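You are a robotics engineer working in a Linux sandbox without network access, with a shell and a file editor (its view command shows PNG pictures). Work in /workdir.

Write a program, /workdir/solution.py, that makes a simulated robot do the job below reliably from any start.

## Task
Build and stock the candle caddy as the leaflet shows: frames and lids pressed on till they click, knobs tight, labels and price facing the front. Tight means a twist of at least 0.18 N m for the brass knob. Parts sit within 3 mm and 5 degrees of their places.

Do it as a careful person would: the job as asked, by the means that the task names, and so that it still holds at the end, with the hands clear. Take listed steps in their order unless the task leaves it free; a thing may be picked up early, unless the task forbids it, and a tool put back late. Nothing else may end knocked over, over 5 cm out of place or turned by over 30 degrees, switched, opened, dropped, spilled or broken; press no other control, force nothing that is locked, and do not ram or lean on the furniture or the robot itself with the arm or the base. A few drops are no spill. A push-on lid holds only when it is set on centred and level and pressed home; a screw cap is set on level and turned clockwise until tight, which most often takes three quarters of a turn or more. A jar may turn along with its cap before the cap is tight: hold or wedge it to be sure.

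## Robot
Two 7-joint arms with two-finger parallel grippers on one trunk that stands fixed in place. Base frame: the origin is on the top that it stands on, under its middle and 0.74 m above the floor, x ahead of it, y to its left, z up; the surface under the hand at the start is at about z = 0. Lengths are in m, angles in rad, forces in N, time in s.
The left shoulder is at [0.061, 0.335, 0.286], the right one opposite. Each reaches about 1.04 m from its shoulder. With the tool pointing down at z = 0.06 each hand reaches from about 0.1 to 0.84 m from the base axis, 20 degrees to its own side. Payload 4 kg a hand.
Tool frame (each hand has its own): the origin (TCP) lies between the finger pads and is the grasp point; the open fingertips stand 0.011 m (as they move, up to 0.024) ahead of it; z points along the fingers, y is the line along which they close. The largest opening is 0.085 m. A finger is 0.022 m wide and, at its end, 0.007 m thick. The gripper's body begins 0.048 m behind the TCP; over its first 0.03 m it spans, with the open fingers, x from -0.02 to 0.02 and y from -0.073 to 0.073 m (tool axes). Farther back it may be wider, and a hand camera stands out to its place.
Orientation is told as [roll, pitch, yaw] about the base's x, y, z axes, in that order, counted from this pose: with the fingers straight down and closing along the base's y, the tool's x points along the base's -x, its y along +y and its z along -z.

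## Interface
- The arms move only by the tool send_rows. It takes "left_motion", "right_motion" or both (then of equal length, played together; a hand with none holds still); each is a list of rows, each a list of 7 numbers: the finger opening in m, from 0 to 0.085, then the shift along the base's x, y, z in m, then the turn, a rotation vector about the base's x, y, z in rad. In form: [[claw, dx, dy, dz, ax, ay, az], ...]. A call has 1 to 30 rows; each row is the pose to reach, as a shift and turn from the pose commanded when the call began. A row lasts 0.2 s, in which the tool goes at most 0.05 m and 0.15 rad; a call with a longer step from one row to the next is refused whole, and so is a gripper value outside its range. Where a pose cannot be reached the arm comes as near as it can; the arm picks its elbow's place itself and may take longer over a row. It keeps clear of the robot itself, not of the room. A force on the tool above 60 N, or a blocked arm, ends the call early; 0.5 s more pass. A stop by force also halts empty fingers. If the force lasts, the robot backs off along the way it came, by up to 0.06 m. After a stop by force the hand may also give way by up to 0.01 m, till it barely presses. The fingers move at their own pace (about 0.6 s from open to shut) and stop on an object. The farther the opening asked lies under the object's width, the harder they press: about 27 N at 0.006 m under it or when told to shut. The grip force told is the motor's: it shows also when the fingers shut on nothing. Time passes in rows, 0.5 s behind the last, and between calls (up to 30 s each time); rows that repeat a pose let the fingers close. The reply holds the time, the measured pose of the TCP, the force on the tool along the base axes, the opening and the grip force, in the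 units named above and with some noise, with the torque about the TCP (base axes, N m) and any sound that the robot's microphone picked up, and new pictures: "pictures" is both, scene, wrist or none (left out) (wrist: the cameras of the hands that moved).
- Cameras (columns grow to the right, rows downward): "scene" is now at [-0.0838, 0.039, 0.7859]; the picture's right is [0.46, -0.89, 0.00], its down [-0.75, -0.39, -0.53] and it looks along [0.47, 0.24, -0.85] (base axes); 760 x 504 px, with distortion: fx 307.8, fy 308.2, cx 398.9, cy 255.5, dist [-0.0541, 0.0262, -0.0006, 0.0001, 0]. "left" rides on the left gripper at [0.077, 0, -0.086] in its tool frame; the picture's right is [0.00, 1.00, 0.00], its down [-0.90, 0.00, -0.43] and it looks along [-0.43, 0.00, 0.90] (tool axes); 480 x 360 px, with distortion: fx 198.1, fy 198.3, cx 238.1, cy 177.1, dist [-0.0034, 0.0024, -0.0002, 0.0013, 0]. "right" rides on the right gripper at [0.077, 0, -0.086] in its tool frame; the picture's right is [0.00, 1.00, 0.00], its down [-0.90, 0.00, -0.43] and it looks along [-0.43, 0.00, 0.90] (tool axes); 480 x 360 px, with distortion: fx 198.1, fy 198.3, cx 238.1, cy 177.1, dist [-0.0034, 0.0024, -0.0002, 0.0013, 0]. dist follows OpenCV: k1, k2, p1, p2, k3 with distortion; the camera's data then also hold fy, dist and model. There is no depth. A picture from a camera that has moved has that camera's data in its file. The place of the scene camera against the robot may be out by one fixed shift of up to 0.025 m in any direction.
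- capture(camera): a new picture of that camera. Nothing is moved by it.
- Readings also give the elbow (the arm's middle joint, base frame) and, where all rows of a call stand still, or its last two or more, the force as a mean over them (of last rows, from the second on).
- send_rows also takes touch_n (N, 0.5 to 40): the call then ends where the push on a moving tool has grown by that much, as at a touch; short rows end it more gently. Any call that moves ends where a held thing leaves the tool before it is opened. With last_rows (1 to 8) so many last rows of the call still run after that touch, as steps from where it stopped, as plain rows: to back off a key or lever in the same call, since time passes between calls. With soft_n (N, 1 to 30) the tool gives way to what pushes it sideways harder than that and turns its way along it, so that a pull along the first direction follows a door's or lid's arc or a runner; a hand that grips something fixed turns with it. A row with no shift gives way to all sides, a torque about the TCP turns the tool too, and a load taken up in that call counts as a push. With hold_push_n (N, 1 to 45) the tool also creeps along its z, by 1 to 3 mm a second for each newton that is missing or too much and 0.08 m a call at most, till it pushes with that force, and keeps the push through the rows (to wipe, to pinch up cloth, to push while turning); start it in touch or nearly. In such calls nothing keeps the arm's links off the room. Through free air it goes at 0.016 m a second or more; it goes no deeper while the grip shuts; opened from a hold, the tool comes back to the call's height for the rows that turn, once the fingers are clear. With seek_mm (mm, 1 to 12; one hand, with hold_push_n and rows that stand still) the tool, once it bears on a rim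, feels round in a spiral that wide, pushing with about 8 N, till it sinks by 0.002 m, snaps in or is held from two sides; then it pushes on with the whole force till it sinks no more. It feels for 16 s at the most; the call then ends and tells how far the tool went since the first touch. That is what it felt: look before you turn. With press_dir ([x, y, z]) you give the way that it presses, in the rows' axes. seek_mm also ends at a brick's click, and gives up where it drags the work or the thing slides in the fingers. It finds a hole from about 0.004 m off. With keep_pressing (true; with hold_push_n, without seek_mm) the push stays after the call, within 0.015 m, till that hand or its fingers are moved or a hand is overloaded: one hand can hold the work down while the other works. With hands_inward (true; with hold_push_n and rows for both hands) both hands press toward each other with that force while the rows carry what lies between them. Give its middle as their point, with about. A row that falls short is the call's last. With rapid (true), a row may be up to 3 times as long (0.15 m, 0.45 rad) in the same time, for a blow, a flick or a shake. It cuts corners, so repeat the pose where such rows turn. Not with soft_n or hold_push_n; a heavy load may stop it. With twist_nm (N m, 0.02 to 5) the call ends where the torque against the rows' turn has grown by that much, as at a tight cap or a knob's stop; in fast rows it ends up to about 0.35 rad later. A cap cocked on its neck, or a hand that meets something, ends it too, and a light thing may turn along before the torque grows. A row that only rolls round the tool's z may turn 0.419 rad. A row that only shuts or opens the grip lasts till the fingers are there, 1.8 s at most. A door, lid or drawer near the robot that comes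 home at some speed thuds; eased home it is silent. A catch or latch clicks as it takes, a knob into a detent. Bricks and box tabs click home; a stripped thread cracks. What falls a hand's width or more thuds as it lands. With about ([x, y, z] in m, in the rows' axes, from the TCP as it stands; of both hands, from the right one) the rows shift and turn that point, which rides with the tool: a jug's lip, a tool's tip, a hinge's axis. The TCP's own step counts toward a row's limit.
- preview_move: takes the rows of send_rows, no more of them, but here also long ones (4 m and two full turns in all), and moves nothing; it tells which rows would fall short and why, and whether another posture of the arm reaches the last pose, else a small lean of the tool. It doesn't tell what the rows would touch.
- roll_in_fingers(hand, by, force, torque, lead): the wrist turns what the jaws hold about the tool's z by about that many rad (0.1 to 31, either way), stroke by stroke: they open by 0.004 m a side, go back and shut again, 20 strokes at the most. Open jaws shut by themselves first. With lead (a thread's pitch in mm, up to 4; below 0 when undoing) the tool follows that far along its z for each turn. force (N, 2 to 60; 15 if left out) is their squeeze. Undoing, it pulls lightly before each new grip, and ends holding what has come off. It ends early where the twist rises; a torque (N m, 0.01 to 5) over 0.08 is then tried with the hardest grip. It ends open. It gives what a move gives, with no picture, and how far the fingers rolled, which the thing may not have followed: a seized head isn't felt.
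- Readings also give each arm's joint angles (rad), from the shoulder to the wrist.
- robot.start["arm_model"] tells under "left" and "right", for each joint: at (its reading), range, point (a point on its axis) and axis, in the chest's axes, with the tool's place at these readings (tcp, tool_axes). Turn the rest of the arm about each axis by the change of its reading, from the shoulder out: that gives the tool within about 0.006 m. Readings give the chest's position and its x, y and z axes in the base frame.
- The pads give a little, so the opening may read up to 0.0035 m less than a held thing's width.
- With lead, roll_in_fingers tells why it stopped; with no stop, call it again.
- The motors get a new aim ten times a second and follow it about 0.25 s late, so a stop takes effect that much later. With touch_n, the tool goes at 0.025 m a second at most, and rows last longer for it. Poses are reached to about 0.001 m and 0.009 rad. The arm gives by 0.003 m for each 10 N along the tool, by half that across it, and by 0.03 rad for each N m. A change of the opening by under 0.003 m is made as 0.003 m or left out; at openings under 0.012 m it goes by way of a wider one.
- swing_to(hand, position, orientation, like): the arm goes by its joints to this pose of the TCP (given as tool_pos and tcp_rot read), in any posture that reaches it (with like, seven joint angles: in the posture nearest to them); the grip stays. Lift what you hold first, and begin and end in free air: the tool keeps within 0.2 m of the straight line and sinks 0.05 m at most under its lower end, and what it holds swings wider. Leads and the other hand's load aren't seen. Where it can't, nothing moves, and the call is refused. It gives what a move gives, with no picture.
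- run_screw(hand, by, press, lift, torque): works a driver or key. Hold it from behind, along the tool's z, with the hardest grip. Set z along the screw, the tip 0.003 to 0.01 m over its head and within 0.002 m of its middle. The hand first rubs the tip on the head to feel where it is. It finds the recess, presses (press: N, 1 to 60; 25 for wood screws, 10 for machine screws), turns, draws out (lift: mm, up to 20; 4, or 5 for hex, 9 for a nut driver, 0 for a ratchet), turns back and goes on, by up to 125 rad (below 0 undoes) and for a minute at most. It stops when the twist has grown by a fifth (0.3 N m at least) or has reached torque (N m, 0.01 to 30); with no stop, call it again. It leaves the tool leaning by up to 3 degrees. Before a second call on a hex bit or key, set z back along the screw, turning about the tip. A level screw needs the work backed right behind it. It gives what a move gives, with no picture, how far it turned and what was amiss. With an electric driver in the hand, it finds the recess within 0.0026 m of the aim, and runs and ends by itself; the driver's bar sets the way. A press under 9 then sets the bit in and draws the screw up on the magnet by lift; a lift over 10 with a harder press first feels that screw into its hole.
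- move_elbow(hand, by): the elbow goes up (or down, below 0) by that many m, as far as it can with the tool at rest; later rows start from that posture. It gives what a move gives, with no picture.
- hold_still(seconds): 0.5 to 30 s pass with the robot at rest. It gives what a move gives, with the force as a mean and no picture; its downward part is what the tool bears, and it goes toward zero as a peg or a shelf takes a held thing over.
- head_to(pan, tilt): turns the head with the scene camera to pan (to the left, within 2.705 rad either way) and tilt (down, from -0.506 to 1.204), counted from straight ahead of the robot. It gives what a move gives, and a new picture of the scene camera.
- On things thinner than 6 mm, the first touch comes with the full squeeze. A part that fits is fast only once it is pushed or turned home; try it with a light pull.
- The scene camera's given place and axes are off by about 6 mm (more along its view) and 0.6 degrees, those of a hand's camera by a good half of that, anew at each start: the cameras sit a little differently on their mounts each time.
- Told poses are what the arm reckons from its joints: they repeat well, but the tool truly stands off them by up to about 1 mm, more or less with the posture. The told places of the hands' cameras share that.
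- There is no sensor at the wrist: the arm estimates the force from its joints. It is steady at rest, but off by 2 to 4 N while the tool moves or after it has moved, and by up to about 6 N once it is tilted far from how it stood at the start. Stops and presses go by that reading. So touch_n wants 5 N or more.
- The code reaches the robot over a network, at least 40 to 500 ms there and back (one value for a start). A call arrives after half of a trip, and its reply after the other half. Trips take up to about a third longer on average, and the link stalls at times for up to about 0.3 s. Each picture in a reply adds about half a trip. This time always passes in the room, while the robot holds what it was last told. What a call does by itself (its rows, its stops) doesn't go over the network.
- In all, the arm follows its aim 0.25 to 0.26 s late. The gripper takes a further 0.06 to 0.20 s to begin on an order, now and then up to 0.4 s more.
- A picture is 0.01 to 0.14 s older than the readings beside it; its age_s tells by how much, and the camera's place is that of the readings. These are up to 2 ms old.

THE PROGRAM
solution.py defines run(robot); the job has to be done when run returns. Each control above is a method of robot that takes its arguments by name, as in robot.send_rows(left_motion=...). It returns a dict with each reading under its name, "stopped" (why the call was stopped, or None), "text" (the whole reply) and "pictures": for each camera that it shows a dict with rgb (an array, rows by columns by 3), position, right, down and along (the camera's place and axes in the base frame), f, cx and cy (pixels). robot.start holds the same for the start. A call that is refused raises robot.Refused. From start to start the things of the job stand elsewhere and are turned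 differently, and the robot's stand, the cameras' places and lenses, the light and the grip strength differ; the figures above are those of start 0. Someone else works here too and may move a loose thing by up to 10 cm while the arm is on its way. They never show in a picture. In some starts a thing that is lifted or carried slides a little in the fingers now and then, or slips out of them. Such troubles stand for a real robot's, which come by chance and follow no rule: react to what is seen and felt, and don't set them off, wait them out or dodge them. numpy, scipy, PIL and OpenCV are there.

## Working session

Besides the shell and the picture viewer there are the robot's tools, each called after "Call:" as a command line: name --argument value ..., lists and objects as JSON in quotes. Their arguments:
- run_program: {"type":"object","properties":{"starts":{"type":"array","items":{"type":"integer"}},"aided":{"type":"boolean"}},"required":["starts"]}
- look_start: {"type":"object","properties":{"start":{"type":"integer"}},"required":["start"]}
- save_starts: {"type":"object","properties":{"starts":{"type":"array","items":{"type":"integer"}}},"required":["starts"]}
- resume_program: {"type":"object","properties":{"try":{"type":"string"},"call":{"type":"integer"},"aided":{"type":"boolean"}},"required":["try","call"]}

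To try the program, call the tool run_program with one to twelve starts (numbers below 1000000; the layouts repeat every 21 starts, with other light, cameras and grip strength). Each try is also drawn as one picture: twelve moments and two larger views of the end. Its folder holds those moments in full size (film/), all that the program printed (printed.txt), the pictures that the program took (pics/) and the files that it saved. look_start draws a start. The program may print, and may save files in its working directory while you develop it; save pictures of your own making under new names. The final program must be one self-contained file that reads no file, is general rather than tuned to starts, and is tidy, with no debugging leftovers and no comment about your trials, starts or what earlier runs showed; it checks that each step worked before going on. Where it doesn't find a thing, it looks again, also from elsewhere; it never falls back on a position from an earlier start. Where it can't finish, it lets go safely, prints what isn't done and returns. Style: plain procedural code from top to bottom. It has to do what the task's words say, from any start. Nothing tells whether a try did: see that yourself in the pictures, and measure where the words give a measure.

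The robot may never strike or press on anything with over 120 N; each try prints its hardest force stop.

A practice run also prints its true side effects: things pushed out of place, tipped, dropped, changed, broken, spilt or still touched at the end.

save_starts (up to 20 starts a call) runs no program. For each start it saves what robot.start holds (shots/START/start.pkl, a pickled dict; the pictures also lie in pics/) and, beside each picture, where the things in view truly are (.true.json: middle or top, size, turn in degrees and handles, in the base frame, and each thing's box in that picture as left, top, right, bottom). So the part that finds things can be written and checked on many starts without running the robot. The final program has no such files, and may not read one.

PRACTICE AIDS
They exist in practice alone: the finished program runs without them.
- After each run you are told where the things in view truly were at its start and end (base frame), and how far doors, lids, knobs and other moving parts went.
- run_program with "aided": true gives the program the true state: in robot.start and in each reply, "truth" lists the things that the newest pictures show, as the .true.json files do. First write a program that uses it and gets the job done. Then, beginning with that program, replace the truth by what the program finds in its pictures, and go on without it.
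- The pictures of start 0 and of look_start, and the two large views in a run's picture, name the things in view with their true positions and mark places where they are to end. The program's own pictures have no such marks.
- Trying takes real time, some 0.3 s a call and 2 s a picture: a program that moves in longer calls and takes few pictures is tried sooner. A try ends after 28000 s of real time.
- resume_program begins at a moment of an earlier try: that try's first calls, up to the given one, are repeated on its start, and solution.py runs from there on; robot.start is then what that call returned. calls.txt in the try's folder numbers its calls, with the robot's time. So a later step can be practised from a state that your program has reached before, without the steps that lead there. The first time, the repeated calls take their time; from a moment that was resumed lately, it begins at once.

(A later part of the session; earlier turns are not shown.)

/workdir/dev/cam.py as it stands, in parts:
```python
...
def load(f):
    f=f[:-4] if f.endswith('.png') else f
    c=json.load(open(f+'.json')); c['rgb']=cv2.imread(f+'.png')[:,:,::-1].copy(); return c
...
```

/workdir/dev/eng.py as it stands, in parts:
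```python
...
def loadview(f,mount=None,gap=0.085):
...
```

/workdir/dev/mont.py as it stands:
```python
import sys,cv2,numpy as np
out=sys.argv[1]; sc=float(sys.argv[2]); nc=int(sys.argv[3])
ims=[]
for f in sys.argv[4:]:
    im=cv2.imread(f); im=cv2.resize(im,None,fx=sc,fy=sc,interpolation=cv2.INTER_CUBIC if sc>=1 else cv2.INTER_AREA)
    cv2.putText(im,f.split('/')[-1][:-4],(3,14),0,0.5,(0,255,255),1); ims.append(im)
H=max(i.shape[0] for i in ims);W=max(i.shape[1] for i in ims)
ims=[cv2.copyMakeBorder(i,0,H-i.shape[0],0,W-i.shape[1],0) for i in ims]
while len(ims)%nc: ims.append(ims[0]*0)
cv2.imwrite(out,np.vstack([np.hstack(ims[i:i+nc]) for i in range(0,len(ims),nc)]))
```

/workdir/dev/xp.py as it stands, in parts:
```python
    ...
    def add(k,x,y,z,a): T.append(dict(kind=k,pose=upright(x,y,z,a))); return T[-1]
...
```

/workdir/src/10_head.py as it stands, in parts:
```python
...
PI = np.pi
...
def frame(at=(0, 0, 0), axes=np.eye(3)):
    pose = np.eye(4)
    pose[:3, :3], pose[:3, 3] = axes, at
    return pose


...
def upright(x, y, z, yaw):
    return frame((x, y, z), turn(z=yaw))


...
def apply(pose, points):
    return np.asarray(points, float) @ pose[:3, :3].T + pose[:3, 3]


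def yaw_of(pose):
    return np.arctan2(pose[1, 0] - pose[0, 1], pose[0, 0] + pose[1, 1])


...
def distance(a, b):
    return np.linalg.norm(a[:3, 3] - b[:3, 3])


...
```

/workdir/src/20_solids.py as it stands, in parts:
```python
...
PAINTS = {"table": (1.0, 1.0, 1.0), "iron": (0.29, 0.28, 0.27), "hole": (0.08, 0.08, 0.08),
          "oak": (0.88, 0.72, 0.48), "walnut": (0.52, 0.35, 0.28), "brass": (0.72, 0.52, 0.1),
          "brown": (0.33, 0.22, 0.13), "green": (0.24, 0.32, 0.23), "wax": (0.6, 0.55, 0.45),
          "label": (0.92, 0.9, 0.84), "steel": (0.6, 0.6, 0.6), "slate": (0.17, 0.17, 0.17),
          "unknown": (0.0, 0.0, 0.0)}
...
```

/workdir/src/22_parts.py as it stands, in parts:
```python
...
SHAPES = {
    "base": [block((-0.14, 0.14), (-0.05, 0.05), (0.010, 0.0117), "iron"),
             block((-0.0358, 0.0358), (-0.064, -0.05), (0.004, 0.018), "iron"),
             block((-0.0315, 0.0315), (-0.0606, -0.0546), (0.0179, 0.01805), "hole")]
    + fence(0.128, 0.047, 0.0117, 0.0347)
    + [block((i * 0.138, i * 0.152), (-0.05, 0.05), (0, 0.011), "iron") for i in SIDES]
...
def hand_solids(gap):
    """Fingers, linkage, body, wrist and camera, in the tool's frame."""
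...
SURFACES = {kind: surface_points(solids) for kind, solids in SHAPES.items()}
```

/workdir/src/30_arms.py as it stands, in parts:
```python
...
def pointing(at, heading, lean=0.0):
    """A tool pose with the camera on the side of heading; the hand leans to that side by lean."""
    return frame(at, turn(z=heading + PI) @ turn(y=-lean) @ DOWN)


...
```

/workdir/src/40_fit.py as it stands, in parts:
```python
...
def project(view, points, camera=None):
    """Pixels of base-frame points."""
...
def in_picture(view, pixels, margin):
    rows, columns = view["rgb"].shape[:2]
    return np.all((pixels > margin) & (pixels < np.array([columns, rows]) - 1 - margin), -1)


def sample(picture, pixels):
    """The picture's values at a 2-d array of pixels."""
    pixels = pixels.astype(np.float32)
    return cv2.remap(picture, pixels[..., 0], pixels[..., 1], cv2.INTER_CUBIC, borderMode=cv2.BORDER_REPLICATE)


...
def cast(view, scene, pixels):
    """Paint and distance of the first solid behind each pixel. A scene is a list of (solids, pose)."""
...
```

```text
truly, at the start (base frame, m): caddy base middle [0.389, 0.217, 0.018], turned 100.0 degrees; upper tier middle [0.543, 0.264, 0.014], turned 89.0 degrees; wooden handle bar middle [0.212, 0.377, 0.008], turned 81.0 degrees; small brown candle middle [0.446, 0.468, 0.031], turned 122.0 degrees; small green candle middle [0.424, 0.551, 0.031], turned 35.0 degrees; small brown candle middle [0.458, 0.66, 0.031], turned 179.0 degrees; small green candle middle [0.323, 0.476, 0.031], turned 147.0 degrees; small brown candle middle [0.303, 0.567, 0.031], turned -72.0 degrees; chalk price sign middle [0.563, 0.663, 0.023], turned 64.0 degrees; end frame middle [0.25, -0.143, 0.131], turned 78.0 degrees; brass knob middle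 [0.574, 0.48, 0.012], turned 71.0 degrees; end frame middle [0.268, -0.055, 0.131], turned 78.0 degrees; brass knob middle [0.58, 0.563, 0.012], turned 98.0 degrees; small candle lid middle [0.532, 0.029, 0.009], turned 85.0 degrees; small candle lid middle [0.572, -0.061, 0.009], turned -93.0 degrees; small candle lid middle [0.445, -0.191, 0.009], turned 85.0 degrees
truly, at the end (base frame, m): caddy base middle [0.389, 0.217, 0.018], turned 100.0 degrees; upper tier middle [0.543, 0.264, 0.014], turned 89.0 degrees; wooden handle bar middle [0.212, 0.377, 0.008], turned 81.0 degrees; small brown candle middle [0.446, 0.468, 0.031], turned 122.0 degrees; small green candle middle [0.424, 0.551, 0.031], turned 35.0 degrees; small brown candle middle [0.458, 0.66, 0.031], turned 179.0 degrees; small green candle middle [0.323, 0.476, 0.031], turned 147.0 degrees; small brown candle middle [0.303, 0.567, 0.031], turned -72.0 degrees; chalk price sign middle [0.563, 0.663, 0.023], turned 64.0 degrees; end frame middle [0.25, -0.143, 0.131], turned 78.0 degrees; brass knob middle [0.574, 0.48, 0.012], turned 71.0 degrees; end frame middle [0.268, -0.055, 0.131], turned 78.0 degrees; brass knob middle [0.58, 0.563, 0.012], turned 98.0 degrees; small candle lid middle [0.532, 0.029, 0.009], turned 85.0 degrees; small candle lid middle [0.572, -0.061, 0.009], turned -93.0 degrees; small candle lid middle [0.445, -0.191, 0.009], turned 85.0 degrees
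swing: t 9.2 p [ 0.4199 -0.3302  0.6602] off [-0.1 -0.2  0.2] [-3. -1.  2.] F [-2.5, 1.0, -1.6] M [-0.22, -0.2, -0.11] gap 0.0852 0.0 q3 0.04 stop None
   TEXT []
[ 0.    -0.11   0.     0.938  0.     1.714  0.   ] [0.049, -0.113, 0.04, 0.946, 0.01, 1.71, 0.0]
swing: t 18.9 p [0.2503 0.7049 0.4005] off [-0.2  0.6  0.5] [ 3.  1. -0.] F [-0.2, -0.7, 0.1] M [0.07, -0.07, 0.13] gap 0.0852 0.0 q3 0.072 stop None
   TEXT []
[-1.1    0.165  0.     1.382 -0.     1.475  0.   ] [-1.044, 0.161, 0.072, 1.389, -0.01, 1.468, 0.016]
trav 7 rows 0.00s zmax 0.40: t 24.1 p [0.428  0.5322 0.4003] off [-0.6  0.8  0.3] [3. 3. 3.] F [-0.1, -0.5, 2.5] M [0.09, 0.08, 0.13] gap 0.0852 0.2 q3 -0.182 stop None
trav 7 rows 0.00s zmax 0.40: t 28.6 p [0.477  0.2884 0.3997] off [-0.9  0.3 -0.3] [0. 3. 0.] F [0.0, 1.1, 1.7] M [-0.11, 0.2, 0.1] gap 0.0852 0.0 q3 -0.485 stop None
elbow: t 32.0 p [0.4771 0.2889 0.3999] off [-0.8  0.8 -0.1] [ 0.  1. -3.] F [-0.3, 1.3, 2.1] M [-0.15, 0.18, 0.1] gap 0.0852 0.0 q3 -0.485 stop None
   TEXT ['left hand out of reach, approached as far as the arm can: row 1']
trav 7 rows 0.01s zmax 0.40: t 35.1 p [0.3823 0.0599 0.4002] off [1.1 0.5 0.2] [ 3. -3.  4.] F [-0.4, -0.3, 3.1] M [-0.05, 0.08, 0.12] gap 0.0852 0.1 q3 -0.757 stop None
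elbow: t 40.0 p [0.3815 0.0603 0.4001] off [0.3 0.9 0.1] [ 3. -3.  4.] F [-0.1, -0.1, 2.3] M [-0.02, 0.11, -0.04] gap 0.0852 0.0 q3 0.01 stop None
   TEXT ['left hand out of reach, approached as far as the arm can: row 1']
trav 6 rows 0.00s zmax 0.40: t 42.3 p [ 0.1921 -0.0682  0.4007] off [-0.3  0.4  0.7] [ 2. -3. -1.] F [0.0, 0.1, 0.9] M [0.02, 0.06, 0.14] gap 0.0852 0.0 q3 -0.267 stop None
swing: t 49.9 p [0.4004 0.5505 0.3997] off [ 0.4  0.5 -0.3] [-0. -2. -2.] F [0.8, 0.1, 1.0] M [-0.01, 0.29, 0.09] gap 0.0852 0.0 q3 0.012 stop None
   TEXT []
[-0.574  0.219  0.     1.307  0.     1.616  0.574] [-0.571, 0.218, 0.012, 1.314, -0.003, 1.609, 0.583]
Traceback (most recent call last):
  File "solution.py", line 641, in run
    trav(h,pointing((0.30,0.6,0.27),0.0,0.55)); snap(h)
    ~~~~^^^^^^^^^^^^^^^^^^^^^^^^^^^^^^^^^^^^^^
  File "solution.py", line 597, in trav
    if r is None: raise Exception('no route')
                  ^^^^^^^^^^^^^^^^^^^^^^^^^^^
Exception: no route

start 6: the program crashed; ended at 41 s after 21 calls; force stops 0; side effects: none; picture: runs/018_start6/film.png
truly, at the start (base frame, m): caddy base middle [0.252, 0.19, 0.018], turned 92.0 degrees; upper tier middle [0.41, 0.184, 0.014], turned 84.0 degrees; wooden handle bar middle [0.147, 0.177, 0.008], turned -88.0 degrees; small brown candle middle [0.281, 0.428, 0.031], turned 132.0 degrees; small green candle middle [0.198, 0.389, 0.031], turned -104.0 degrees; small brown candle middle [0.271, 0.645, 0.031], turned 124.0 degrees; small green candle middle [0.204, 0.461, 0.031], turned 78.0 degrees; small brown candle middle [0.094, 0.511, 0.031], turned 111.0 degrees; chalk price sign middle [0.357, 0.632, 0.023], turned 68.0 degrees; end frame middle [0.119, -0.178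, 0.131], turned 97.0 degrees; brass knob middle [0.416, 0.433, 0.012], turned 79.0 degrees; end frame middle [0.108, -0.088, 0.131], turned 97.0 degrees; brass knob middle [0.296, 0.536, 0.012], turned 81.0 degrees; small candle lid middle [0.393, -0.048, 0.009], turned 86.0 degrees; small candle lid middle [0.379, -0.121, 0.009], turned 97.0 degrees; small candle lid middle [0.419, -0.204, 0.009], turned -46.0 degrees
truly, at the end (base frame, m): caddy base middle [0.252, 0.19, 0.018], turned 92.0 degrees; upper tier middle [0.41, 0.184, 0.014], turned 84.0 degrees; wooden handle bar middle [0.147, 0.177, 0.008], turned -88.0 degrees; small brown candle middle [0.281, 0.428, 0.031], turned 132.0 degrees; small green candle middle [0.198, 0.389, 0.031], turned -104.0 degrees; small brown candle middle [0.271, 0.645, 0.031], turned 124.0 degrees; small green candle middle [0.204, 0.461, 0.031], turned 78.0 degrees; small brown candle middle [0.094, 0.511, 0.031], turned 111.0 degrees; chalk price sign middle [0.357, 0.632, 0.023], turned 68.0 degrees; end frame middle [0.119, -0.178, 0.131], turned 97.0 degrees; brass knob middle [0.416, 0.433, 0.012], turned 79.0 degrees; end frame middle [0.108, -0.088, 0.131], turned 97.0 degrees; brass knob middle [0.296, 0.536, 0.012], turned 81.0 degrees; small candle lid middle [0.393, -0.048, 0.009], turned 86.0 degrees; small candle lid middle [0.379, -0.121, 0.009], turned 97.0 degrees; small candle lid middle [0.419, -0.204, 0.009], turned -46.0 degrees
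swing: t 8.5 p [ 0.4198 -0.3302  0.6601] off [-0.2 -0.2  0.1] [ 0. -2.  2.] F [2.2, 2.9, -0.4] M [-0.32, 0.17, -0.19] gap 0.0853 0.0 q3 0.037 stop None
   TEXT []
[ 0.    -0.11   0.     0.938  0.     1.714  0.   ] [0.044, -0.115, 0.037, 0.948, 0.007, 1.707, 0.0]
swing: t 17.8 p [0.2503 0.7045 0.4002] off [-0.2  0.2  0.2] [ 2.  1. -2.] F [-0.3, 1.5, 0.1] M [-0.27, -0.08, -0.16] gap 0.0853 0.0 q3 0.086 stop None
   TEXT []
[-1.1    0.165  0.     1.382 -0.     1.475  0.   ] [-1.033, 0.162, 0.086, 1.389, -0.014, 1.471, 0.019]
trav 7 rows 0.01s zmax 0.40: t 20.9 p [0.4285 0.531  0.4   ] off [-0.1 -0.4  0. ] [ 6. -1. -2.] F [-2.0, 2.1, 0.7] M [-0.4, -0.25, -0.31] gap 0.0853 0.1 q3 -0.253 stop None
trav 7 rows 0.00s zmax 0.40: t 24.1 p [0.4778 0.2877 0.3999] off [-0.1 -0.4 -0.1] [0. 0. 2.] F [-1.1, 0.2, -0.2] M [-0.04, -0.05, -0.02] gap 0.0853 0.0 q3 -0.49 stop None
elbow: t 26.1 p [0.4776 0.2884 0.4   ] off [-0.3  0.3  0. ] [-1.  0.  4.] F [-1.0, 0.4, -0.1] M [-0.06, -0.03, -0.01] gap 0.0853 0.2 q3 -0.49 stop None
   TEXT ['left hand out of reach, approached as far as the arm can: row 1']
trav 7 rows 0.00s zmax 0.40: t 28.8 p [0.3817 0.0607 0.3996] off [ 0.5  1.3 -0.4] [ 0. -3.  4.] F [-0.6, 1.4, 2.2] M [-0.31, 0.06, 0.02] gap 0.0853 0.0 q3 -0.768 stop None
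elbow: t 32.3 p [0.3816 0.0603 0.3999] off [ 0.4  0.9 -0.1] [ 0. -3.  4.] F [-0.5, 0.5, 0.4] M [-0.11, 0.0, -0.16] gap 0.0853 0.2 q3 0.0 stop None
   TEXT ['left hand out of reach, approached as far as the arm can: row 1']
trav 6 rows 0.00s zmax 0.40: t 34.0 p [ 0.1923 -0.068   0.3996] off [-0.1  0.6 -0.4] [ 4. -4. -1.] F [1.2, 1.4, 0.8] M [-0.15, 0.24, -0.05] gap 0.0853 0.0 q3 -0.208 stop None
swing: t 40.8 p [0.4001 0.5493 0.4007] off [ 0.1 -0.7  0.7] [-1. -4.  0.] F [0.1, 1.3, 1.9] M [-0.22, -0.01, -0.18] gap 0.0853 0.0 q3 0.037 stop None
   TEXT []
[-0.574  0.219  0.     1.307  0.     1.616  0.574] [-0.552, 0.215, 0.037, 1.312, -0.012, 1.611, 0.586]
Traceback (most recent call last):
  File "solution.py", line 641, in run
    trav(h,pointing((0.30,0.6,0.27),0.0,0.55)); snap(h)
    ~~~~^^^^^^^^^^^^^^^^^^^^^^^^^^^^^^^^^^^^^^
  File "solution.py", line 597, in trav
    if r is None: raise Exception('no route')
                  ^^^^^^^^^^^^^^^^^^^^^^^^^^^
Exception: no route

start 7: the program crashed; ended at 44 s after 21 calls; force stops 0; side effects: none; picture: runs/018_start7/film.png
truly, at the start (base frame, m): caddy base middle [0.37, 0.24, 0.018], turned 94.0 degrees; upper tier middle [0.555, 0.257, 0.014], turned 99.0 degrees; wooden handle bar middle [0.232, 0.228, 0.008], turned 104.0 degrees; small brown candle middle [0.445, 0.456, 0.031], turned -89.0 degrees; small green candle middle [0.458, 0.556, 0.031], turned 45.0 degrees; small brown candle middle [0.318, 0.701, 0.031], turned -44.0 degrees; small green candle middle [0.271, 0.505, 0.031], turned 101.0 degrees; small brown candle middle [0.354, 0.574, 0.031], turned 173.0 degrees; chalk price sign middle [0.557, 0.619, 0.023], turned 59.0 degrees; end frame middle [0.303, -0.16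, 0.131], turned 117.0 degrees; brass knob middle [0.596, 0.455, 0.012], turned 111.0 degrees; end frame middle [0.262, -0.08, 0.131], turned 117.0 degrees; brass knob middle [0.544, 0.462, 0.012], turned 69.0 degrees; small candle lid middle [0.491, 0.05, 0.009], turned 94.0 degrees; small candle lid middle [0.568, -0.063, 0.009], turned 49.0 degrees; small candle lid middle [0.543, -0.188, 0.009], turned 95.0 degrees
truly, at the end (base frame, m): caddy base middle [0.37, 0.24, 0.018], turned 94.0 degrees; upper tier middle [0.555, 0.257, 0.014], turned 99.0 degrees; wooden handle bar middle [0.232, 0.228, 0.008], turned 104.0 degrees; small brown candle middle [0.445, 0.456, 0.031], turned -89.0 degrees; small green candle middle [0.458, 0.556, 0.031], turned 45.0 degrees; small green candle middle [0.271, 0.505, 0.031], turned 101.0 degrees; small brown candle middle [0.354, 0.574, 0.031], turned 173.0 degrees; chalk price sign middle [0.557, 0.619, 0.023], turned 59.0 degrees; end frame middle [0.303, -0.16, 0.131], turned 117.0 degrees; brass knob middle [0.596, 0.455, 0.012], turned 111.0 degrees; end frame middle [0.262, -0.08, 0.131], turned 117.0 degrees; brass knob middle [0.544, 0.462, 0.012], turned 69.0 degrees; small candle lid middle [0.491, 0.05, 0.009], turned 94.0 degrees; small candle lid middle [0.568, -0.063, 0.009], turned 49.0 degrees; small candle lid middle [0.543, -0.188, 0.009], turned 95.0 degrees; small candle lid middle [0.407, 0.024, 0.009], turned 98.0 degrees
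swing: t 8.6 p [ 0.4194 -0.3295  0.6601] off [-0.6  0.5  0.1] [-2.  3.  4.] F [-0.9, -0.7, -2.5] M [0.1, -0.49, -0.05] gap 0.0851 0.1 q3 0.026 stop None
   TEXT []
[ 0.    -0.11   0.     0.938  0.     1.714  0.   ] [0.028, -0.112, 0.026, 0.942, 0.002, 1.714, 0.005]
swing: t 18.1 p [0.2507 0.7045 0.3995] off [ 0.2  0.2 -0.5] [ 0.  3. -0.] F [0.2, -1.5, 1.2] M [0.2, -0.02, -0.06] gap 0.0851 0.0 q3 0.035 stop None
   TEXT []
[-1.1    0.165  0.     1.382 -0.     1.475  0.   ] [-1.073, 0.166, 0.035, 1.386, -0.003, 1.471, 0.007]
trav 7 rows 0.00s zmax 0.40: t 22.3 p [0.428  0.5323 0.3999] off [-0.6  0.9 -0.1] [-3. -2. -2.] F [1.2, -0.6, 0.3] M [0.08, 0.3, -0.05] gap 0.0851 0.0 q3 -0.215 stop None
trav 7 rows 0.00s zmax 0.40: t 25.6 p [0.4771 0.2888 0.3997] off [-0.8  0.7 -0.3] [7. 0. 1.] F [1.2, -0.5, 0.3] M [-0.03, 0.27, 0.0] gap 0.0851 0.1 q3 -0.517 stop None
elbow: t 27.9 p [0.477  0.289  0.3997] off [-0.9  0.9 -0.3] [5. 1. 4.] F [0.8, -0.5, -0.3] M [-0.03, 0.22, -0.03] gap 0.0851 0.0 q3 -0.515 stop None
   TEXT ['left hand out of reach, approached as far as the arm can: row 1']
trav 7 rows 0.00s zmax 0.40: t 30.7 p [0.3818 0.06   0.3999] off [ 0.6  0.6 -0.1] [3. 1. 2.] F [-0.3, 0.2, 0.3] M [-0.05, -0.01, -0.02] gap 0.0851 0.2 q3 -0.74 stop None
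elbow: t 34.6 p [0.3815 0.0602 0.4001] off [0.3 0.8 0.1] [ 2. -1.  2.] F [0.2, 0.4, 0.7] M [0.0, 0.01, -0.11] gap 0.0851 0.1 q3 0.009 stop None
   TEXT ['left hand out of reach, approached as far as the arm can: row 1']
trav 6 rows 0.00s zmax 0.40: t 36.4 p [ 0.1923 -0.0681  0.4001] off [-0.1  0.5  0.1] [ 6. -2.  1.] F [1.7, 0.4, -0.8] M [0.03, 0.3, -0.26] gap 0.0851 0.0 q3 -0.269 stop None
swing: t 43.5 p [0.4002 0.5495 0.4003] off [ 0.2 -0.5  0.3] [-0. -6. -4.] F [1.4, -1.3, 0.6] M [0.2, 0.23, -0.09] gap 0.0851 0.1 q3 0.042 stop None
   TEXT []
[-0.574  0.219  0.     1.307  0.     1.616  0.574] [-0.546, 0.213, 0.042, 1.318, -0.012, 1.606, 0.592]
Traceback (most recent call last):
  File "solution.py", line 641, in run
    trav(h,pointing((0.30,0.6,0.27),0.0,0.55)); snap(h)
    ~~~~^^^^^^^^^^^^^^^^^^^^^^^^^^^^^^^^^^^^^^
  File "solution.py", line 597, in trav
    if r is None: raise Exception('no route')
                  ^^^^^^^^^^^^^^^^^^^^^^^^^^^
Exception: no route

start 8: the program crashed; ended at 44 s after 21 calls; force stops 0; side effects: none; picture: runs/018_start8/film.png
truly, at the start (base frame, m): caddy base middle [0.356, 0.227, 0.018], turned 90.0 degrees; upper tier middle [0.551, 0.293, 0.014], turned 88.0 degrees; wooden handle bar middle [0.181, 0.273, 0.008], turned 90.0 degrees; small brown candle middle [0.443, 0.49, 0.031], turned 150.0 degrees; small green candle middle [0.434, 0.573, 0.031], turned 48.0 degrees; small brown candle middle [0.453, 0.664, 0.031], turned 78.0 degrees; small green candle middle [0.232, 0.536, 0.031], turned 94.0 degrees; small brown candle middle [0.333, 0.518, 0.031], turned 169.0 degrees; chalk price sign middle [0.526, 0.695, 0.023], turned 101.0 degrees; end frame middle [0.195, -0.064, 0.131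], turned 82.0 degrees; brass knob middle [0.53, 0.482, 0.012], turned 91.0 degrees; end frame middle [0.208, 0.025, 0.131], turned 82.0 degrees; brass knob middle [0.526, 0.561, 0.012], turned -129.0 degrees; small candle lid middle [0.462, 0.13, 0.009], turned 101.0 degrees; small candle lid middle [0.501, 0.056, 0.009], turned 81.0 degrees; small candle lid middle [0.566, -0.065, 0.009], turned 110.0 degrees
truly, at the end (base frame, m): caddy base middle [0.356, 0.227, 0.018], turned 90.0 degrees; upper tier middle [0.551, 0.293, 0.014], turned 88.0 degrees; wooden handle bar middle [0.181, 0.273, 0.008], turned 90.0 degrees; small brown candle middle [0.443, 0.49, 0.031], turned 150.0 degrees; small green candle middle [0.434, 0.573, 0.031], turned 48.0 degrees; small brown candle middle [0.453, 0.664, 0.031], turned 78.0 degrees; small green candle middle [0.232, 0.536, 0.031], turned 94.0 degrees; small brown candle middle [0.333, 0.518, 0.031], turned 169.0 degrees; chalk price sign middle [0.526, 0.695, 0.023], turned 101.0 degrees; end frame middle [0.195, -0.064, 0.131], turned 82.0 degrees; brass knob middle [0.53, 0.482, 0.012], turned 91.0 degrees; end frame middle [0.208, 0.025, 0.131], turned 82.0 degrees; brass knob middle [0.526, 0.561, 0.012], turned -129.0 degrees; small candle lid middle [0.462, 0.13, 0.009], turned 101.0 degrees; small candle lid middle [0.501, 0.056, 0.009], turned 81.0 degrees; small candle lid middle [0.566, -0.065, 0.009], turned 110.0 degrees
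swing: t 8.6 p [ 0.4195 -0.3301  0.6602] off [-0.5 -0.1  0.2] [-0. -0.  4.] F [0.4, -0.3, -2.2] M [0.14, -0.48, -0.2] gap 0.0852 0.0 q3 0.028 stop None
   TEXT []
[ 0.    -0.11   0.     0.938  0.     1.714  0.   ] [0.03, -0.115, 0.028, 0.948, 0.002, 1.707, 0.003]
swing: t 17.9 p [0.2503 0.7042 0.4001] off [-0.2 -0.1  0.1] [-4. -2.  4.] F [3.1, -0.7, -2.0] M [0.25, 0.45, -0.03] gap 0.0852 0.1 q3 0.051 stop None
   TEXT []
[-1.1    0.165  0.     1.382 -0.     1.475  0.   ] [-1.066, 0.164, 0.051, 1.386, -0.014, 1.475, 0.01]
trav 7 rows 0.01s zmax 0.40: t 22.2 p [0.4282 0.5314 0.3999] off [-0.4  0.  -0.1] [2. 3. 1.] F [0.8, -0.3, -2.1] M [0.06, 0.24, -0.11] gap 0.0852 0.1 q3 -0.204 stop None
trav 7 rows 0.00s zmax 0.40: t 25.6 p [0.4772 0.2881 0.4005] off [-0.7  0.   0.5] [ 4. -2. -3.] F [1.7, -0.3, -0.1] M [0.08, 0.47, 0.08] gap 0.0852 0.0 q3 -0.51 stop None
elbow: t 28.0 p [0.4774 0.2892 0.4003] off [-0.5  1.1  0.3] [-0. -2.  0.] F [1.9, -0.3, 0.0] M [0.08, 0.49, 0.07] gap 0.0852 0.2 q3 -0.508 stop None
   TEXT ['left hand out of reach, approached as far as the arm can: row 1']
trav 7 rows 0.00s zmax 0.40: t 30.8 p [0.3818 0.06   0.3999] off [ 0.6  0.6 -0.1] [ 2. -3.  2.] F [1.4, -0.6, -1.0] M [0.16, 0.18, -0.07] gap 0.0852 0.0 q3 -0.735 stop None
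elbow: t 34.6 p [0.3818 0.06   0.3999] off [ 0.6  0.6 -0.1] [ 2. -3.  2.] F [1.6, -1.4, 0.0] M [0.23, 0.17, -0.01] gap 0.0852 0.0 q3 0.024 stop None
   TEXT ['left hand out of reach, approached as far as the arm can: row 1']
trav 6 rows 0.01s zmax 0.40: t 36.6 p [ 0.1923 -0.0681  0.3999] off [-0.1  0.5 -0.1] [ 1. -4.  1.] F [2.0, -0.3, -0.4] M [0.07, 0.45, -0.17] gap 0.0852 0.0 q3 -0.253 stop None
swing: t 43.8 p [0.4009 0.5497 0.3996] off [ 0.9 -0.3 -0.4] [-0. -5. -2.] F [-0.1, -3.2, 0.2] M [0.45, -0.25, 0.1] gap 0.0852 0.1 q3 0.068 stop None
   TEXT []
[-0.574  0.219  0.     1.307  0.     1.616  0.574] [-0.525, 0.215, 0.068, 1.318, -0.016, 1.606, 0.593]
Traceback (most recent call last):
  File "solution.py", line 641, in run
    trav(h,pointing((0.30,0.6,0.27),0.0,0.55)); snap(h)
    ~~~~^^^^^^^^^^^^^^^^^^^^^^^^^^^^^^^^^^^^^^
  File "solution.py", line 597, in trav
    if r is None: raise Exception('no route')
                  ^^^^^^^^^^^^^^^^^^^^^^^^^^^
Exception: no route

start 9: the program crashed; ended at 37 s after 21 calls; force stops 0; side effects: none; picture: runs/018_start9/film.png
truly, at the start (base frame, m): caddy base middle [0.356, 0.222, 0.018], turned -100.0 degrees; upper tier middle [0.51, 0.236, 0.014], turned 90.0 degrees; wooden handle bar middle [0.171, 0.199, 0.008], turned 86.0 degrees; small brown candle middle [0.375, 0.44, 0.031], turned 125.0 degrees; small green candle middle [0.392, 0.529, 0.031], turned 52.0 degrees; small brown candle middle [0.405, 0.649, 0.031], turned 67.0 degrees; small green candle middle [0.253, 0.444, 0.031], turned 77.0 degrees; small brown candle middle [0.244, 0.541, 0.031], turned 115.0 degrees; chalk price sign middle [0.501, 0.583, 0.023], turned 120.0 degrees; end frame middle [0.246, -0.194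, 0.131], turned 114.0 degrees; brass knob middle [0.535, 0.429, 0.012], turned 96.0 degrees; end frame middle [0.209, -0.111, 0.131], turned 114.0 degrees; brass knob middle [0.486, 0.439, 0.012], turned 67.0 degrees; small candle lid middle [0.51, -0.007, 0.009], turned 98.0 degrees; small candle lid middle [0.525, -0.11, 0.009], turned 102.0 degrees; small candle lid middle [0.427, -0.224, 0.009], turned 83.0 degrees
truly, at the end (base frame, m): caddy base middle [0.356, 0.222, 0.018], turned -100.0 degrees; upper tier middle [0.51, 0.236, 0.014], turned 90.0 degrees; wooden handle bar middle [0.171, 0.199, 0.008], turned 86.0 degrees; small brown candle middle [0.375, 0.44, 0.031], turned 125.0 degrees; small green candle middle [0.392, 0.529, 0.031], turned 52.0 degrees; small brown candle middle [0.405, 0.649, 0.031], turned 67.0 degrees; small green candle middle [0.253, 0.444, 0.031], turned 77.0 degrees; small brown candle middle [0.244, 0.541, 0.031], turned 115.0 degrees; chalk price sign middle [0.501, 0.583, 0.023], turned 120.0 degrees; end frame middle [0.246, -0.194, 0.131], turned 114.0 degrees; brass knob middle [0.535, 0.429, 0.012], turned 96.0 degrees; end frame middle [0.209, -0.111, 0.131], turned 114.0 degrees; brass knob middle [0.486, 0.439, 0.012], turned 67.0 degrees; small candle lid middle [0.51, -0.007, 0.009], turned 98.0 degrees; small candle lid middle [0.525, -0.11, 0.009], turned 102.0 degrees; small candle lid middle [0.427, -0.224, 0.009], turned 83.0 degrees
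swing: t 8.8 p [ 0.4199 -0.3296  0.6599] off [-0.1  0.4 -0.1] [-4.  1. -1.] F [-0.5, 0.4, -0.5] M [-0.05, -0.29, 0.06] gap 0.0851 0.1 q3 0.045 stop None
   TEXT []
[ 0.    -0.11   0.     0.938  0.     1.714  0.   ] [0.065, -0.112, 0.045, 0.944, 0.019, 1.712, -0.007]
swing: t 18.0 p [0.2508 0.7041 0.4003] off [ 0.3 -0.2  0.3] [-4.  2.  1.] F [0.3, -0.3, -1.2] M [0.11, 0.05, -0.2] gap 0.0851 0.0 q3 0.084 stop None
   TEXT []
[-1.1    0.165  0.     1.382 -0.     1.475  0.   ] [-1.035, 0.166, 0.084, 1.384, -0.016, 1.478, 0.016]
trav 7 rows 0.00s zmax 0.40: t 21.3 p [0.4291 0.5311 0.4   ] off [ 0.5 -0.3  0. ] [-2. -0. -1.] F [0.2, -0.2, 0.9] M [0.09, 0.06, 0.04] gap 0.0851 0.1 q3 -0.239 stop None
trav 7 rows 0.00s zmax 0.40: t 24.6 p [0.4777 0.2877 0.3994] off [-0.2 -0.4 -0.6] [-2.  1.  0.] F [-1.1, -0.4, -0.4] M [0.27, -0.03, -0.07] gap 0.0851 0.0 q3 -0.48 stop None
elbow: t 26.7 p [0.4778 0.2883 0.3996] off [-0.1  0.2 -0.4] [-4.  0.  2.] F [-1.4, -0.3, -0.3] M [0.24, -0.08, -0.07] gap 0.0851 0.1 q3 -0.478 stop None
   TEXT ['left hand out of reach, approached as far as the arm can: row 1']
trav 7 rows 0.01s zmax 0.40: t 28.6 p [0.3806 0.059  0.3997] off [-0.6 -0.4 -0.3] [ 2. -2.  2.] F [0.5, -1.0, -1.3] M [0.32, 0.14, -0.03] gap 0.0851 0.0 q3 -0.759 stop None
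elbow: t 30.7 p [0.3809 0.0595 0.3999] off [-0.3  0.1 -0.1] [ 2. -1.  2.] F [0.5, -0.6, -0.9] M [0.18, 0.24, -0.11] gap 0.0851 0.1 q3 -0.759 stop None
   TEXT ['left hand out of reach, approached as far as the arm can: row 1']
trav 6 rows 0.00s zmax 0.40: t 32.6 p [ 0.1914 -0.069   0.3997] off [-1.  -0.4 -0.3] [ 2. -2. -1.] F [0.7, -1.0, -0.9] M [0.1, 0.2, 0.04] gap 0.0851 0.0 q3 -0.974 stop None
swing: t 37.4 p [0.3994 0.55   0.4003] off [-0.6  0.   0.3] [ 2. -2. -2.] F [-0.9, -0.1, -0.1] M [0.22, 0.08, -0.06] gap 0.0851 0.0 q3 -0.01 stop None
   TEXT []
[-0.574  0.219  0.     1.307  0.     1.616  0.574] [-0.585, 0.215, -0.01, 1.314, 0.003, 1.609, 0.578]
Traceback (most recent call last):
  File "solution.py", line 641, in run
    trav(h,pointing((0.30,0.6,0.27),0.0,0.55)); snap(h)
    ~~~~^^^^^^^^^^^^^^^^^^^^^^^^^^^^^^^^^^^^^^
  File "solution.py", line 597, in trav
    if r is None: raise Exception('no route')
                  ^^^^^^^^^^^^^^^^^^^^^^^^^^^
Exception: no route
```

```bash
cd /workdir
python3 dev/mont.py tmp/a.png 0.8 3 runs/018_start6/pics/0*left.png
```

```text
(no output)
```

View /workdir/tmp/a.png

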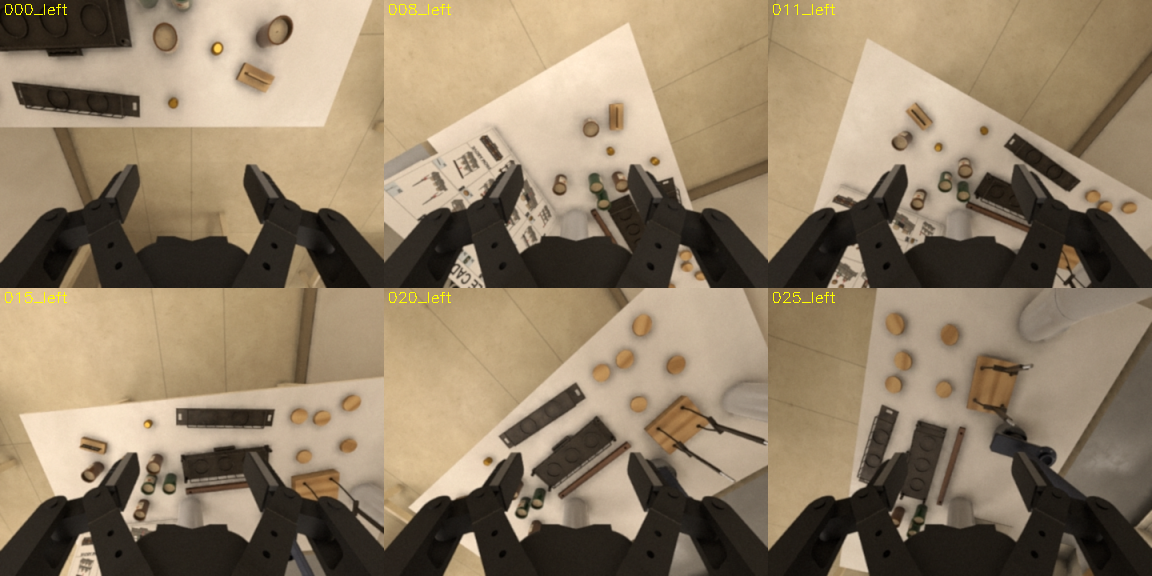

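```bash
cd /workdir && cat >> dev/eng.py <<'EOF'

NAMES={'caddy base':'base','upper tier':'tier','wooden handle bar':'bar','small brown candle':'brown candle','small green candle':'green candle','chalk price sign':'sign','end frame':'frame','brass knob':'knob','small candle lid':'lid'}
def truth_things(s):
    T=[]
    seen=set()
    for f in sorted(glob.glob(f'/workdir/shots/{s%21}/pics/*.true.json')):
        for t in json.load(open(f))['things']:
            if t['name'] not in NAMES: continue
            key=(t['name'],tuple(t['centre']))
            if key in seen: continue
            seen.add(key)
            k=NAMES[t['name']]; P=upright(*t['centre'][:2],t['foot_top_z'][0],np.radians(t['yaw']))
            if k=='base': P=P@frame((0,0.007,0))
            T.append(dict(kind=k,pose=P))
            if k=='sign': T.append(dict(kind='stand',pose=P@frame((0,0,-0.006))))
    F=[t['pose'] for t in T if t['kind']=='frame']
    if len(F)==2: T.append(dict(kind='rack',pose=upright(*(F[0][:2,3]+F[1][:2,3])/2,0,yaw_of(F[0]))))
    return T
def survey_views(s,run='018'):
    return [loadview(f) for f in sorted(glob.glob(f'/workdir/runs/{run}_start{s}/pics/*left.png'))[1:6]]
EOF
cat > tmp/c.py <<'EOF'
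exec(open('dev/eng.py').read())
from collections import defaultdict
D=defaultdict(list)
for s in range(10):
    T=truth_things(s); W=[]
    for v in survey_views(s):
        px=np.stack(np.meshgrid(np.arange(480),np.arange(360)),-1)
        g=np.stack(np.meshgrid(np.linspace(0.1,0.45,30),np.linspace(-0.25,0.7,60),[0]),-1).reshape(-1,3); p=project(v,g); p=p[in_picture(v,p,2)]
        c=sample(v['raw'],p[None])[0]; b=c.sum(1); w=np.median(c[b>np.percentile(b,70)],0); W.append(w)
        rgb=v['raw']/w
        for t in T:
            p=project(v,apply(t['pose'],SURFACES[t['kind']])); lo=np.clip(p.min(0).astype(int),0,(479,359)); hi=np.clip(p.max(0).astype(int),0,(479,359))
            if (hi-lo).min()<4: continue
            sub=px[lo[1]:hi[1],lo[0]:hi[0]]
            sc=[(SHAPES[o['kind']],o['pose']) for o in T if o is t or distance(o['pose'],t['pose'])<0.25]+[(hand_solids(0.085),v['tool'])]
            pa,d=cast(v,sc,sub); pa2,d2=cast(v,[(SHAPES[t['kind']],t['pose'])],sub)
            m=(d2<np.inf)&(d2<=d+1e-6)
            for k in np.unique(pa[m]):
                mm=cv2.erode((m&(pa==k)).astype(np.uint8),np.ones((3,3)),borderValue=0)>0
                D[t['kind'],list(PAINTS)[k]].append(rgb[lo[1]:hi[1],lo[0]:hi[0]][mm])
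    print(s,np.array(W).round(0).tolist())
for k,c in sorted(D.items()):
    c=np.vstack(c)+0.02
    if len(c)<30: continue
    f=np.column_stack([np.log(c.mean(1)),np.log(c[:,0]/c[:,1]),np.log(c[:,1]/c[:,2])])
    print(k,len(c),'med',np.median(c,0).round(2),' '.join(str(np.percentile(f[:,i],[10,50,90]).round(2)) for i in range(3)))
EOF
python3 tmp/c.py
```

```text
0 [[207.0, 195.0, 178.0], [189.0, 178.0, 163.0], [207.0, 196.0, 181.0], [193.0, 182.0, 167.0], [215.0, 203.0, 187.0]]
1 [[191.0, 182.0, 164.0], [187.0, 177.0, 160.0], [187.0, 178.0, 161.0], [203.0, 194.0, 176.0], [190.0, 181.0, 164.0]]
2 [[182.0, 175.0, 166.0], [197.0, 190.0, 180.0], [193.0, 186.0, 177.0], [169.0, 164.0, 155.0], [181.0, 175.0, 166.0]]
3 [[172.0, 161.0, 147.0], [204.0, 191.0, 174.0], [176.0, 164.0, 150.0], [192.0, 180.0, 165.0], [197.0, 185.0, 169.0]]
4 [[180.0, 172.0, 158.0], [186.0, 178.0, 164.0], [198.0, 190.0, 176.0], [179.0, 171.0, 158.0], [176.0, 169.0, 155.0]]
5 [[188.0, 174.0, 156.0], [179.0, 167.0, 150.0], [200.0, 187.0, 168.0], [195.0, 181.0, 163.0], [203.0, 189.0, 170.0]]
6 [[215.0, 195.0, 171.0], [201.0, 182.0, 160.0], [218.0, 199.0, 174.0], [210.0, 190.0, 167.0], [175.0, 158.0, 138.0]]
7 [[193.0, 180.0, 166.0], [179.0, 168.0, 154.0], [197.0, 185.0, 172.0], [181.0, 169.0, 156.0], [206.0, 193.0, 179.0]]
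8 [[234.0, 205.0, 181.0], [232.0, 203.0, 180.0], [254.0, 230.0, 204.0], [222.0, 195.0, 173.0], [223.0, 197.0, 174.0]]
9 [[213.0, 204.0, 187.0], [254.0, 250.0, 229.0], [216.0, 207.0, 191.0], [205.0, 197.0, 180.0], [234.0, 224.0, 206.0]]
('bar', 'walnut') 26409 med [0.48 0.38 0.32] [-1.37 -0.93 -0.7 ] [0.11 0.23 0.29] [0.08 0.17 0.27]
('base', 'iron') 118076 med [0.29 0.27 0.24] [-1.71 -1.32 -1.  ] [0.03 0.07 0.14] [0.04 0.1  0.2 ]
('brown candle', 'brown') 2079 med [0.37 0.3  0.21] [-1.89 -1.23 -0.17] [0.04 0.21 0.34] [0.03 0.34 0.61]
('brown candle', 'unknown') 11882 med [0.48 0.42 0.37] [-1.25 -0.86 -0.26] [0.03 0.13 0.23] [0.04 0.12 0.22]
('brown candle', 'wax') 11232 med [0.75 0.68 0.57] [-0.62 -0.41 -0.26] [0.07 0.1  0.13] [0.14 0.18 0.22]
('frame', 'iron') 16720 med [0.29 0.26 0.21] [-1.73 -1.38 -0.49] [0.02 0.11 0.2 ] [0.04 0.17 0.32]
('frame', 'steel') 1146 med [0.77 0.76 0.76] [-0.72 -0.27 -0.  ] [-0.03  0.    0.06] [-0.03  0.01  0.09]
('green candle', 'green') 1048 med [0.31 0.31 0.23] [-1.85 -1.27 -0.08] [-0.09 -0.01  0.09] [0.   0.31 0.54]
('green candle', 'unknown') 8036 med [0.42 0.45 0.4 ] [-1.35 -0.86 -0.29] [-0.16 -0.05  0.06] [0.05 0.13 0.23]
('green candle', 'wax') 6390 med [0.74 0.68 0.57] [-0.62 -0.41 -0.29] [0.02 0.08 0.1 ] [0.15 0.18 0.22]
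('knob', 'brass') 5694 med [0.71 0.56 0.27] [-0.98 -0.66 -0.13] [0.06 0.23 0.29] [0.14 0.78 1.14]
('lid', 'oak') 37499 med [0.88 0.74 0.53] [-0.52 -0.33 -0.22] [0.13 0.17 0.22] [0.23 0.33 0.39]
('rack', 'oak') 67202 med [0.75 0.61 0.44] [-0.68 -0.51 -0.39] [0.17 0.21 0.24] [0.29 0.34 0.4 ]
('sign', 'oak') 1779 med [0.68 0.55 0.38] [-1.12 -0.62 -0.19] [0.14 0.21 0.3 ] [0.24 0.36 0.53]
('sign', 'slate') 153 med [0.34 0.29 0.22] [-1.77 -1.26 -0.73] [0.09 0.18 0.29] [0.14 0.32 0.66]
('stand', 'oak') 13308 med [0.79 0.67 0.5 ] [-0.87 -0.42 -0.18] [0.11 0.17 0.22] [0.19 0.29 0.37]
('tier', 'iron') 107091 med [0.32 0.3  0.28] [-1.6  -1.21 -0.89] [0.02 0.07 0.13] [0.02 0.08 0.18]
```

```bash
cd /workdir && cat > src/50_find.py <<'EOF'

# ---------------------------------------------------------------- finding things on the table

# Mean and spread of log brightness, log red/green and log green/blue, with the table as white.
TINTS = {"table": ((-0.15, 0.0, 0.01), (0.25, 0.03, 0.05)), "floor": ((-0.2, 0.03, 0.15), (0.2, 0.03, 0.05)),
         "iron": ((-1.35, 0.07, 0.1), (0.35, 0.05, 0.08)), "brown": ((-0.95, 0.22, 0.18), (0.35, 0.07, 0.09)),
         "green": ((-0.95, -0.1, 0.13), (0.35, 0.06, 0.09)), "oak": ((-0.4, 0.19, 0.33), (0.2, 0.045, 0.06)),
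         "brass": ((-0.6, 0.23, 0.85), (0.35, 0.08, 0.25)), "wax": ((-0.42, 0.09, 0.18), (0.15, 0.025, 0.035))}
# How each kind looks from above: at which height, its half length and width (or radius), and its tints.
FOOTPRINTS = {"base": (0.011, (0.148, 0.05), ("iron",)), "tier": (0.003, (0.156, 0.029), ("iron",)),
              "bar": (0.012, (0.163, 0.011), ("brown",)), "rack": (0.028, (0.073, 0.06), ("oak",)),
              "stand": (0.015, (0.04, 0.02), ("oak",)), "lid": (0.015, (0.0245,), ("oak",)),
              "knob": (0.014, (0.013,), ("brass",)), "green candle": (0.045, (0.0235,), ("green", "wax")),
              "brown candle": (0.045, (0.0235,), ("brown", "wax"))}
CELL = 0.004
GRID = np.stack(np.meshgrid(np.arange(0.0, 0.74, CELL), np.arange(-0.42, 0.86, CELL)), -1)


def tints_in(view):
    """For each pixel the odds of each tint, and whether the gripper leaves it free."""
    if "tints" not in view:
        rgb = cv2.GaussianBlur(view["rgb"], (0, 0), 0.6) + 0.02
        features = np.log(np.stack([rgb.mean(2), rgb[..., 0] / rgb[..., 1], rgb[..., 1] / rgb[..., 2]], -1))
        odds = {name: (1 + (((features - mean) / spread) ** 2).sum(2) / 6) ** -4.5 / np.prod(spread)
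                for name, (mean, spread) in TINTS.items()}
        total = sum(odds.values()) + 1
        view["tints"] = {name: (odd / total).astype(np.float32) for name, odd in odds.items()}
        rows, columns = rgb.shape[:2]
        pixels = np.stack(np.meshgrid(np.arange(2, columns, 4), np.arange(2, rows, 4)), -1)
        free = np.isinf(cast(view, [(hand_solids(view["gap"]), view["tool"])], pixels)[1])
        view["free"] = cv2.resize(cv2.erode(free.astype(np.float32), np.ones((3, 3))), (columns, rows))
    return view["tints"], view["free"]


def top_view(views, tints, height):
    """The share of the tints on a level grid, as the views have it together, and how well each cell is seen."""
    points = np.dstack([GRID, np.full(GRID.shape[:2], height)])
    total, weights = 0, 0
    for view in views:
        odds, free = tints_in(view)
        pixels, eye = project(view, points), view["camera"][:3, 3]
        weight = (sample(free, pixels) > 0.9) * in_picture(view, pixels, 2) * (
            eye[2] / np.linalg.norm(points - eye, axis=2)) ** 4
        total, weights = total + weight * sample(sum(odds[tint] for tint in tints), pixels), weights + weight
    return (total / (weights + 1e-6)).astype(np.float32), weights


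def sightings(views, kind):
    """Poses at which the views show the footprint of a kind, each with a score, the best first."""
    height, half, tints = FOOTPRINTS[kind]
    share, weights = top_view(views, tints, height)
    size = int((np.hypot.reduce(half) + 0.02) / CELL)
    x, y = np.meshgrid(*[CELL * np.arange(-size, size + 1)] * 2)
    yaws = np.arange(0, PI, 0.008 / half[0]) if len(half) == 2 else [0.0]
    scores = []
    for yaw in yaws:
        along, across = x * np.cos(yaw) + y * np.sin(yaw), y * np.cos(yaw) - x * np.sin(yaw)
        beyond = np.maximum(abs(along) - half[0], abs(across) - half[1]) if len(half) == 2 else np.hypot(x, y) - half
        inside, band = np.clip(0.3 - beyond / CELL, 0, 1), (beyond > 0.004) & (beyond < 0.016)
        scores.append(cv2.filter2D(share, -1, inside / inside.sum() - band / band.sum(), borderType=cv2.BORDER_CONSTANT))
    score, turned = np.max(scores, 0) * (weights > 0.02), np.argmax(scores, 0)
    peaks = np.argwhere((score > 0.15) & (score == cv2.dilate(score, np.ones((9, 9)))))
    found = [(score[i, j], upright(*GRID[i, j], 0, yaws[turned[i, j]])) for i, j in peaks]
    return sorted(found, key=lambda sighting: -sighting[0])
EOF
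cat > tmp/f.py <<'EOF'
exec(open('dev/eng.py').read())
import time
def white(v):
    g=np.stack(np.meshgrid(np.linspace(0.1,0.45,30),np.linspace(-0.25,0.7,60),[0]),-1).reshape(-1,3); p=project(v,g); p=p[in_picture(v,p,2)]
    c=sample(v['raw'],p[None])[0]; b=c.sum(1); v['rgb']=v['raw']/np.median(c[b>np.percentile(b,70)],0); return v
CNT={'base':1,'tier':1,'bar':1,'rack':1,'stand':1,'lid':5,'knob':2,'green candle':2,'brown candle':3}
for s in range(10):
    T=truth_things(s); V=[white(v) for v in survey_views(s)]; t=time.time(); out=[]
    for k in FOOTPRINTS:
        F=sightings(V,k)[:CNT[k]+1]; o=[]
        for sc,P in F:
            d=min([(np.linalg.norm((P-x['pose'])[:2,3]),x['kind']) for x in T]) 
            o.append(f"{100*sc:.0f}"+(f"({1000*d[0]:.0f})" if d[1]==k or (k=='stand' and d[1]=='sign') else '!' if d[0]<0.05 else '?'))
        out.append(k[:5]+' '+' '.join(o))
    print(s,f'{time.time()-t:.1f}s',' | '.join(out))
EOF
python3 tmp/f.py
```

```text
0 1.8s base 79(7) 48! | tier 80(6) 50! | bar 82(4) | rack 76(6) 19? | stand 73(8) 53! | lid 90(8) 86(4) 86(4) 83? 82(109) 55! | knob 80(6) 78(8) | green 65! 65! 61(9) | brown 76(9) 73(8) 67(6) 55!
1 1.7s base 71(8) 47! | tier 81(11) 54! | bar 87(11) | rack 69(11) 53! | stand 64(10) 52! | lid 83(12) 82(10) 81(9) 80(67) 77(102) 49! | knob 78(11) 75(8) | green 65! 63! 61(9) | brown 76(9) 76(8) 73(9) 52!
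2 1.8s base 74(6) 49! | tier 78(4) 48! | bar 77(5) | rack 74(6) 19? | stand 61(4) 55! | lid 88(1) 86(2) 85(3) 84(105) 84(107) 47! | knob 81(2) 79(1) | green 63(3) 62! 51(1) | brown 71(4) 59(2) 53! 51(1)
3 1.7s base 79(2) 48! | tier 80(1) 51! | bar 86(2) | rack 77(1) 19! | stand 72(4) 53! | lid 90(1) 89(3) 86(3) 84(145) 84(140) 55! | knob 80(1) 79(3) | green 67! 66! 62! | brown 74(1) 72(4) 72(4) 56!
4 1.6s base 73(6) 48! | tier 80(6) 50! | bar 80(2) | rack 75(5) 20? | stand 62(4) 54! | lid 89(3) 84(4) 84(108) 83(77) 82(6) 47! | knob 80(2) 78(6) | green 64! 60(8) 58! | brown 78(7) 72(5) 67(9) 52!
5 1.7s base 79(7) 47! | tier 76(5) 51! | bar 74(10) | rack 74(4) 18? | stand 70(8) 52! | lid 87(9) 85(8) 84(8) 82? 82(112) 55! | knob 75(8) 70(10) | green 62! 57(8) 56(8) | brown 69(7) 61(8) 59(4) 54!
6 1.7s base 76(3) 45! | tier 78(2) 50! | bar 83(1) | rack 73(3) 18! | stand 62(4) 52! | lid 84(5) 81(3) 81? 79(5) 79(146) 48! | knob 71(0) 66(4) | green 73! 48! 45! | brown 83(3) 67(7) 67(6) 45!
7 1.8s base 71(7) 48! | tier 79(7) 49! | bar 82(6) | rack 69(7) 20? | stand 62(7) 55! | lid 81(6) 81(8) 80(82) 79(6) 77(87) 49! | knob 74(6) 74(5) | green 65! 62(8) 60! | brown 73(4) 69(8) 63(4) 53!
8 1.7s base 75(3) 48! | tier 82(1) 49! | bar 86(1) | rack 75(3) 18! | stand 73(2) 55! | lid 90(4) 87(1) 86(3) 86(145) 85(142) 56! | knob 83(2) 79(3) | green 66! 61! 60(4) | brown 76(2) 72(2) 55! 54(3)
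9 1.8s base 79(4) 47! | tier 81(4) 52! | bar 85(1) | rack 72(10) 19! | stand 72(7) 53! | lid 89(9) 88(7) 86(139) 85(7) 82? 56! | knob 78(4) 77(5) | green 62(5) 56! 54! | brown 72(4) 72(5) 64(6) 54!
```

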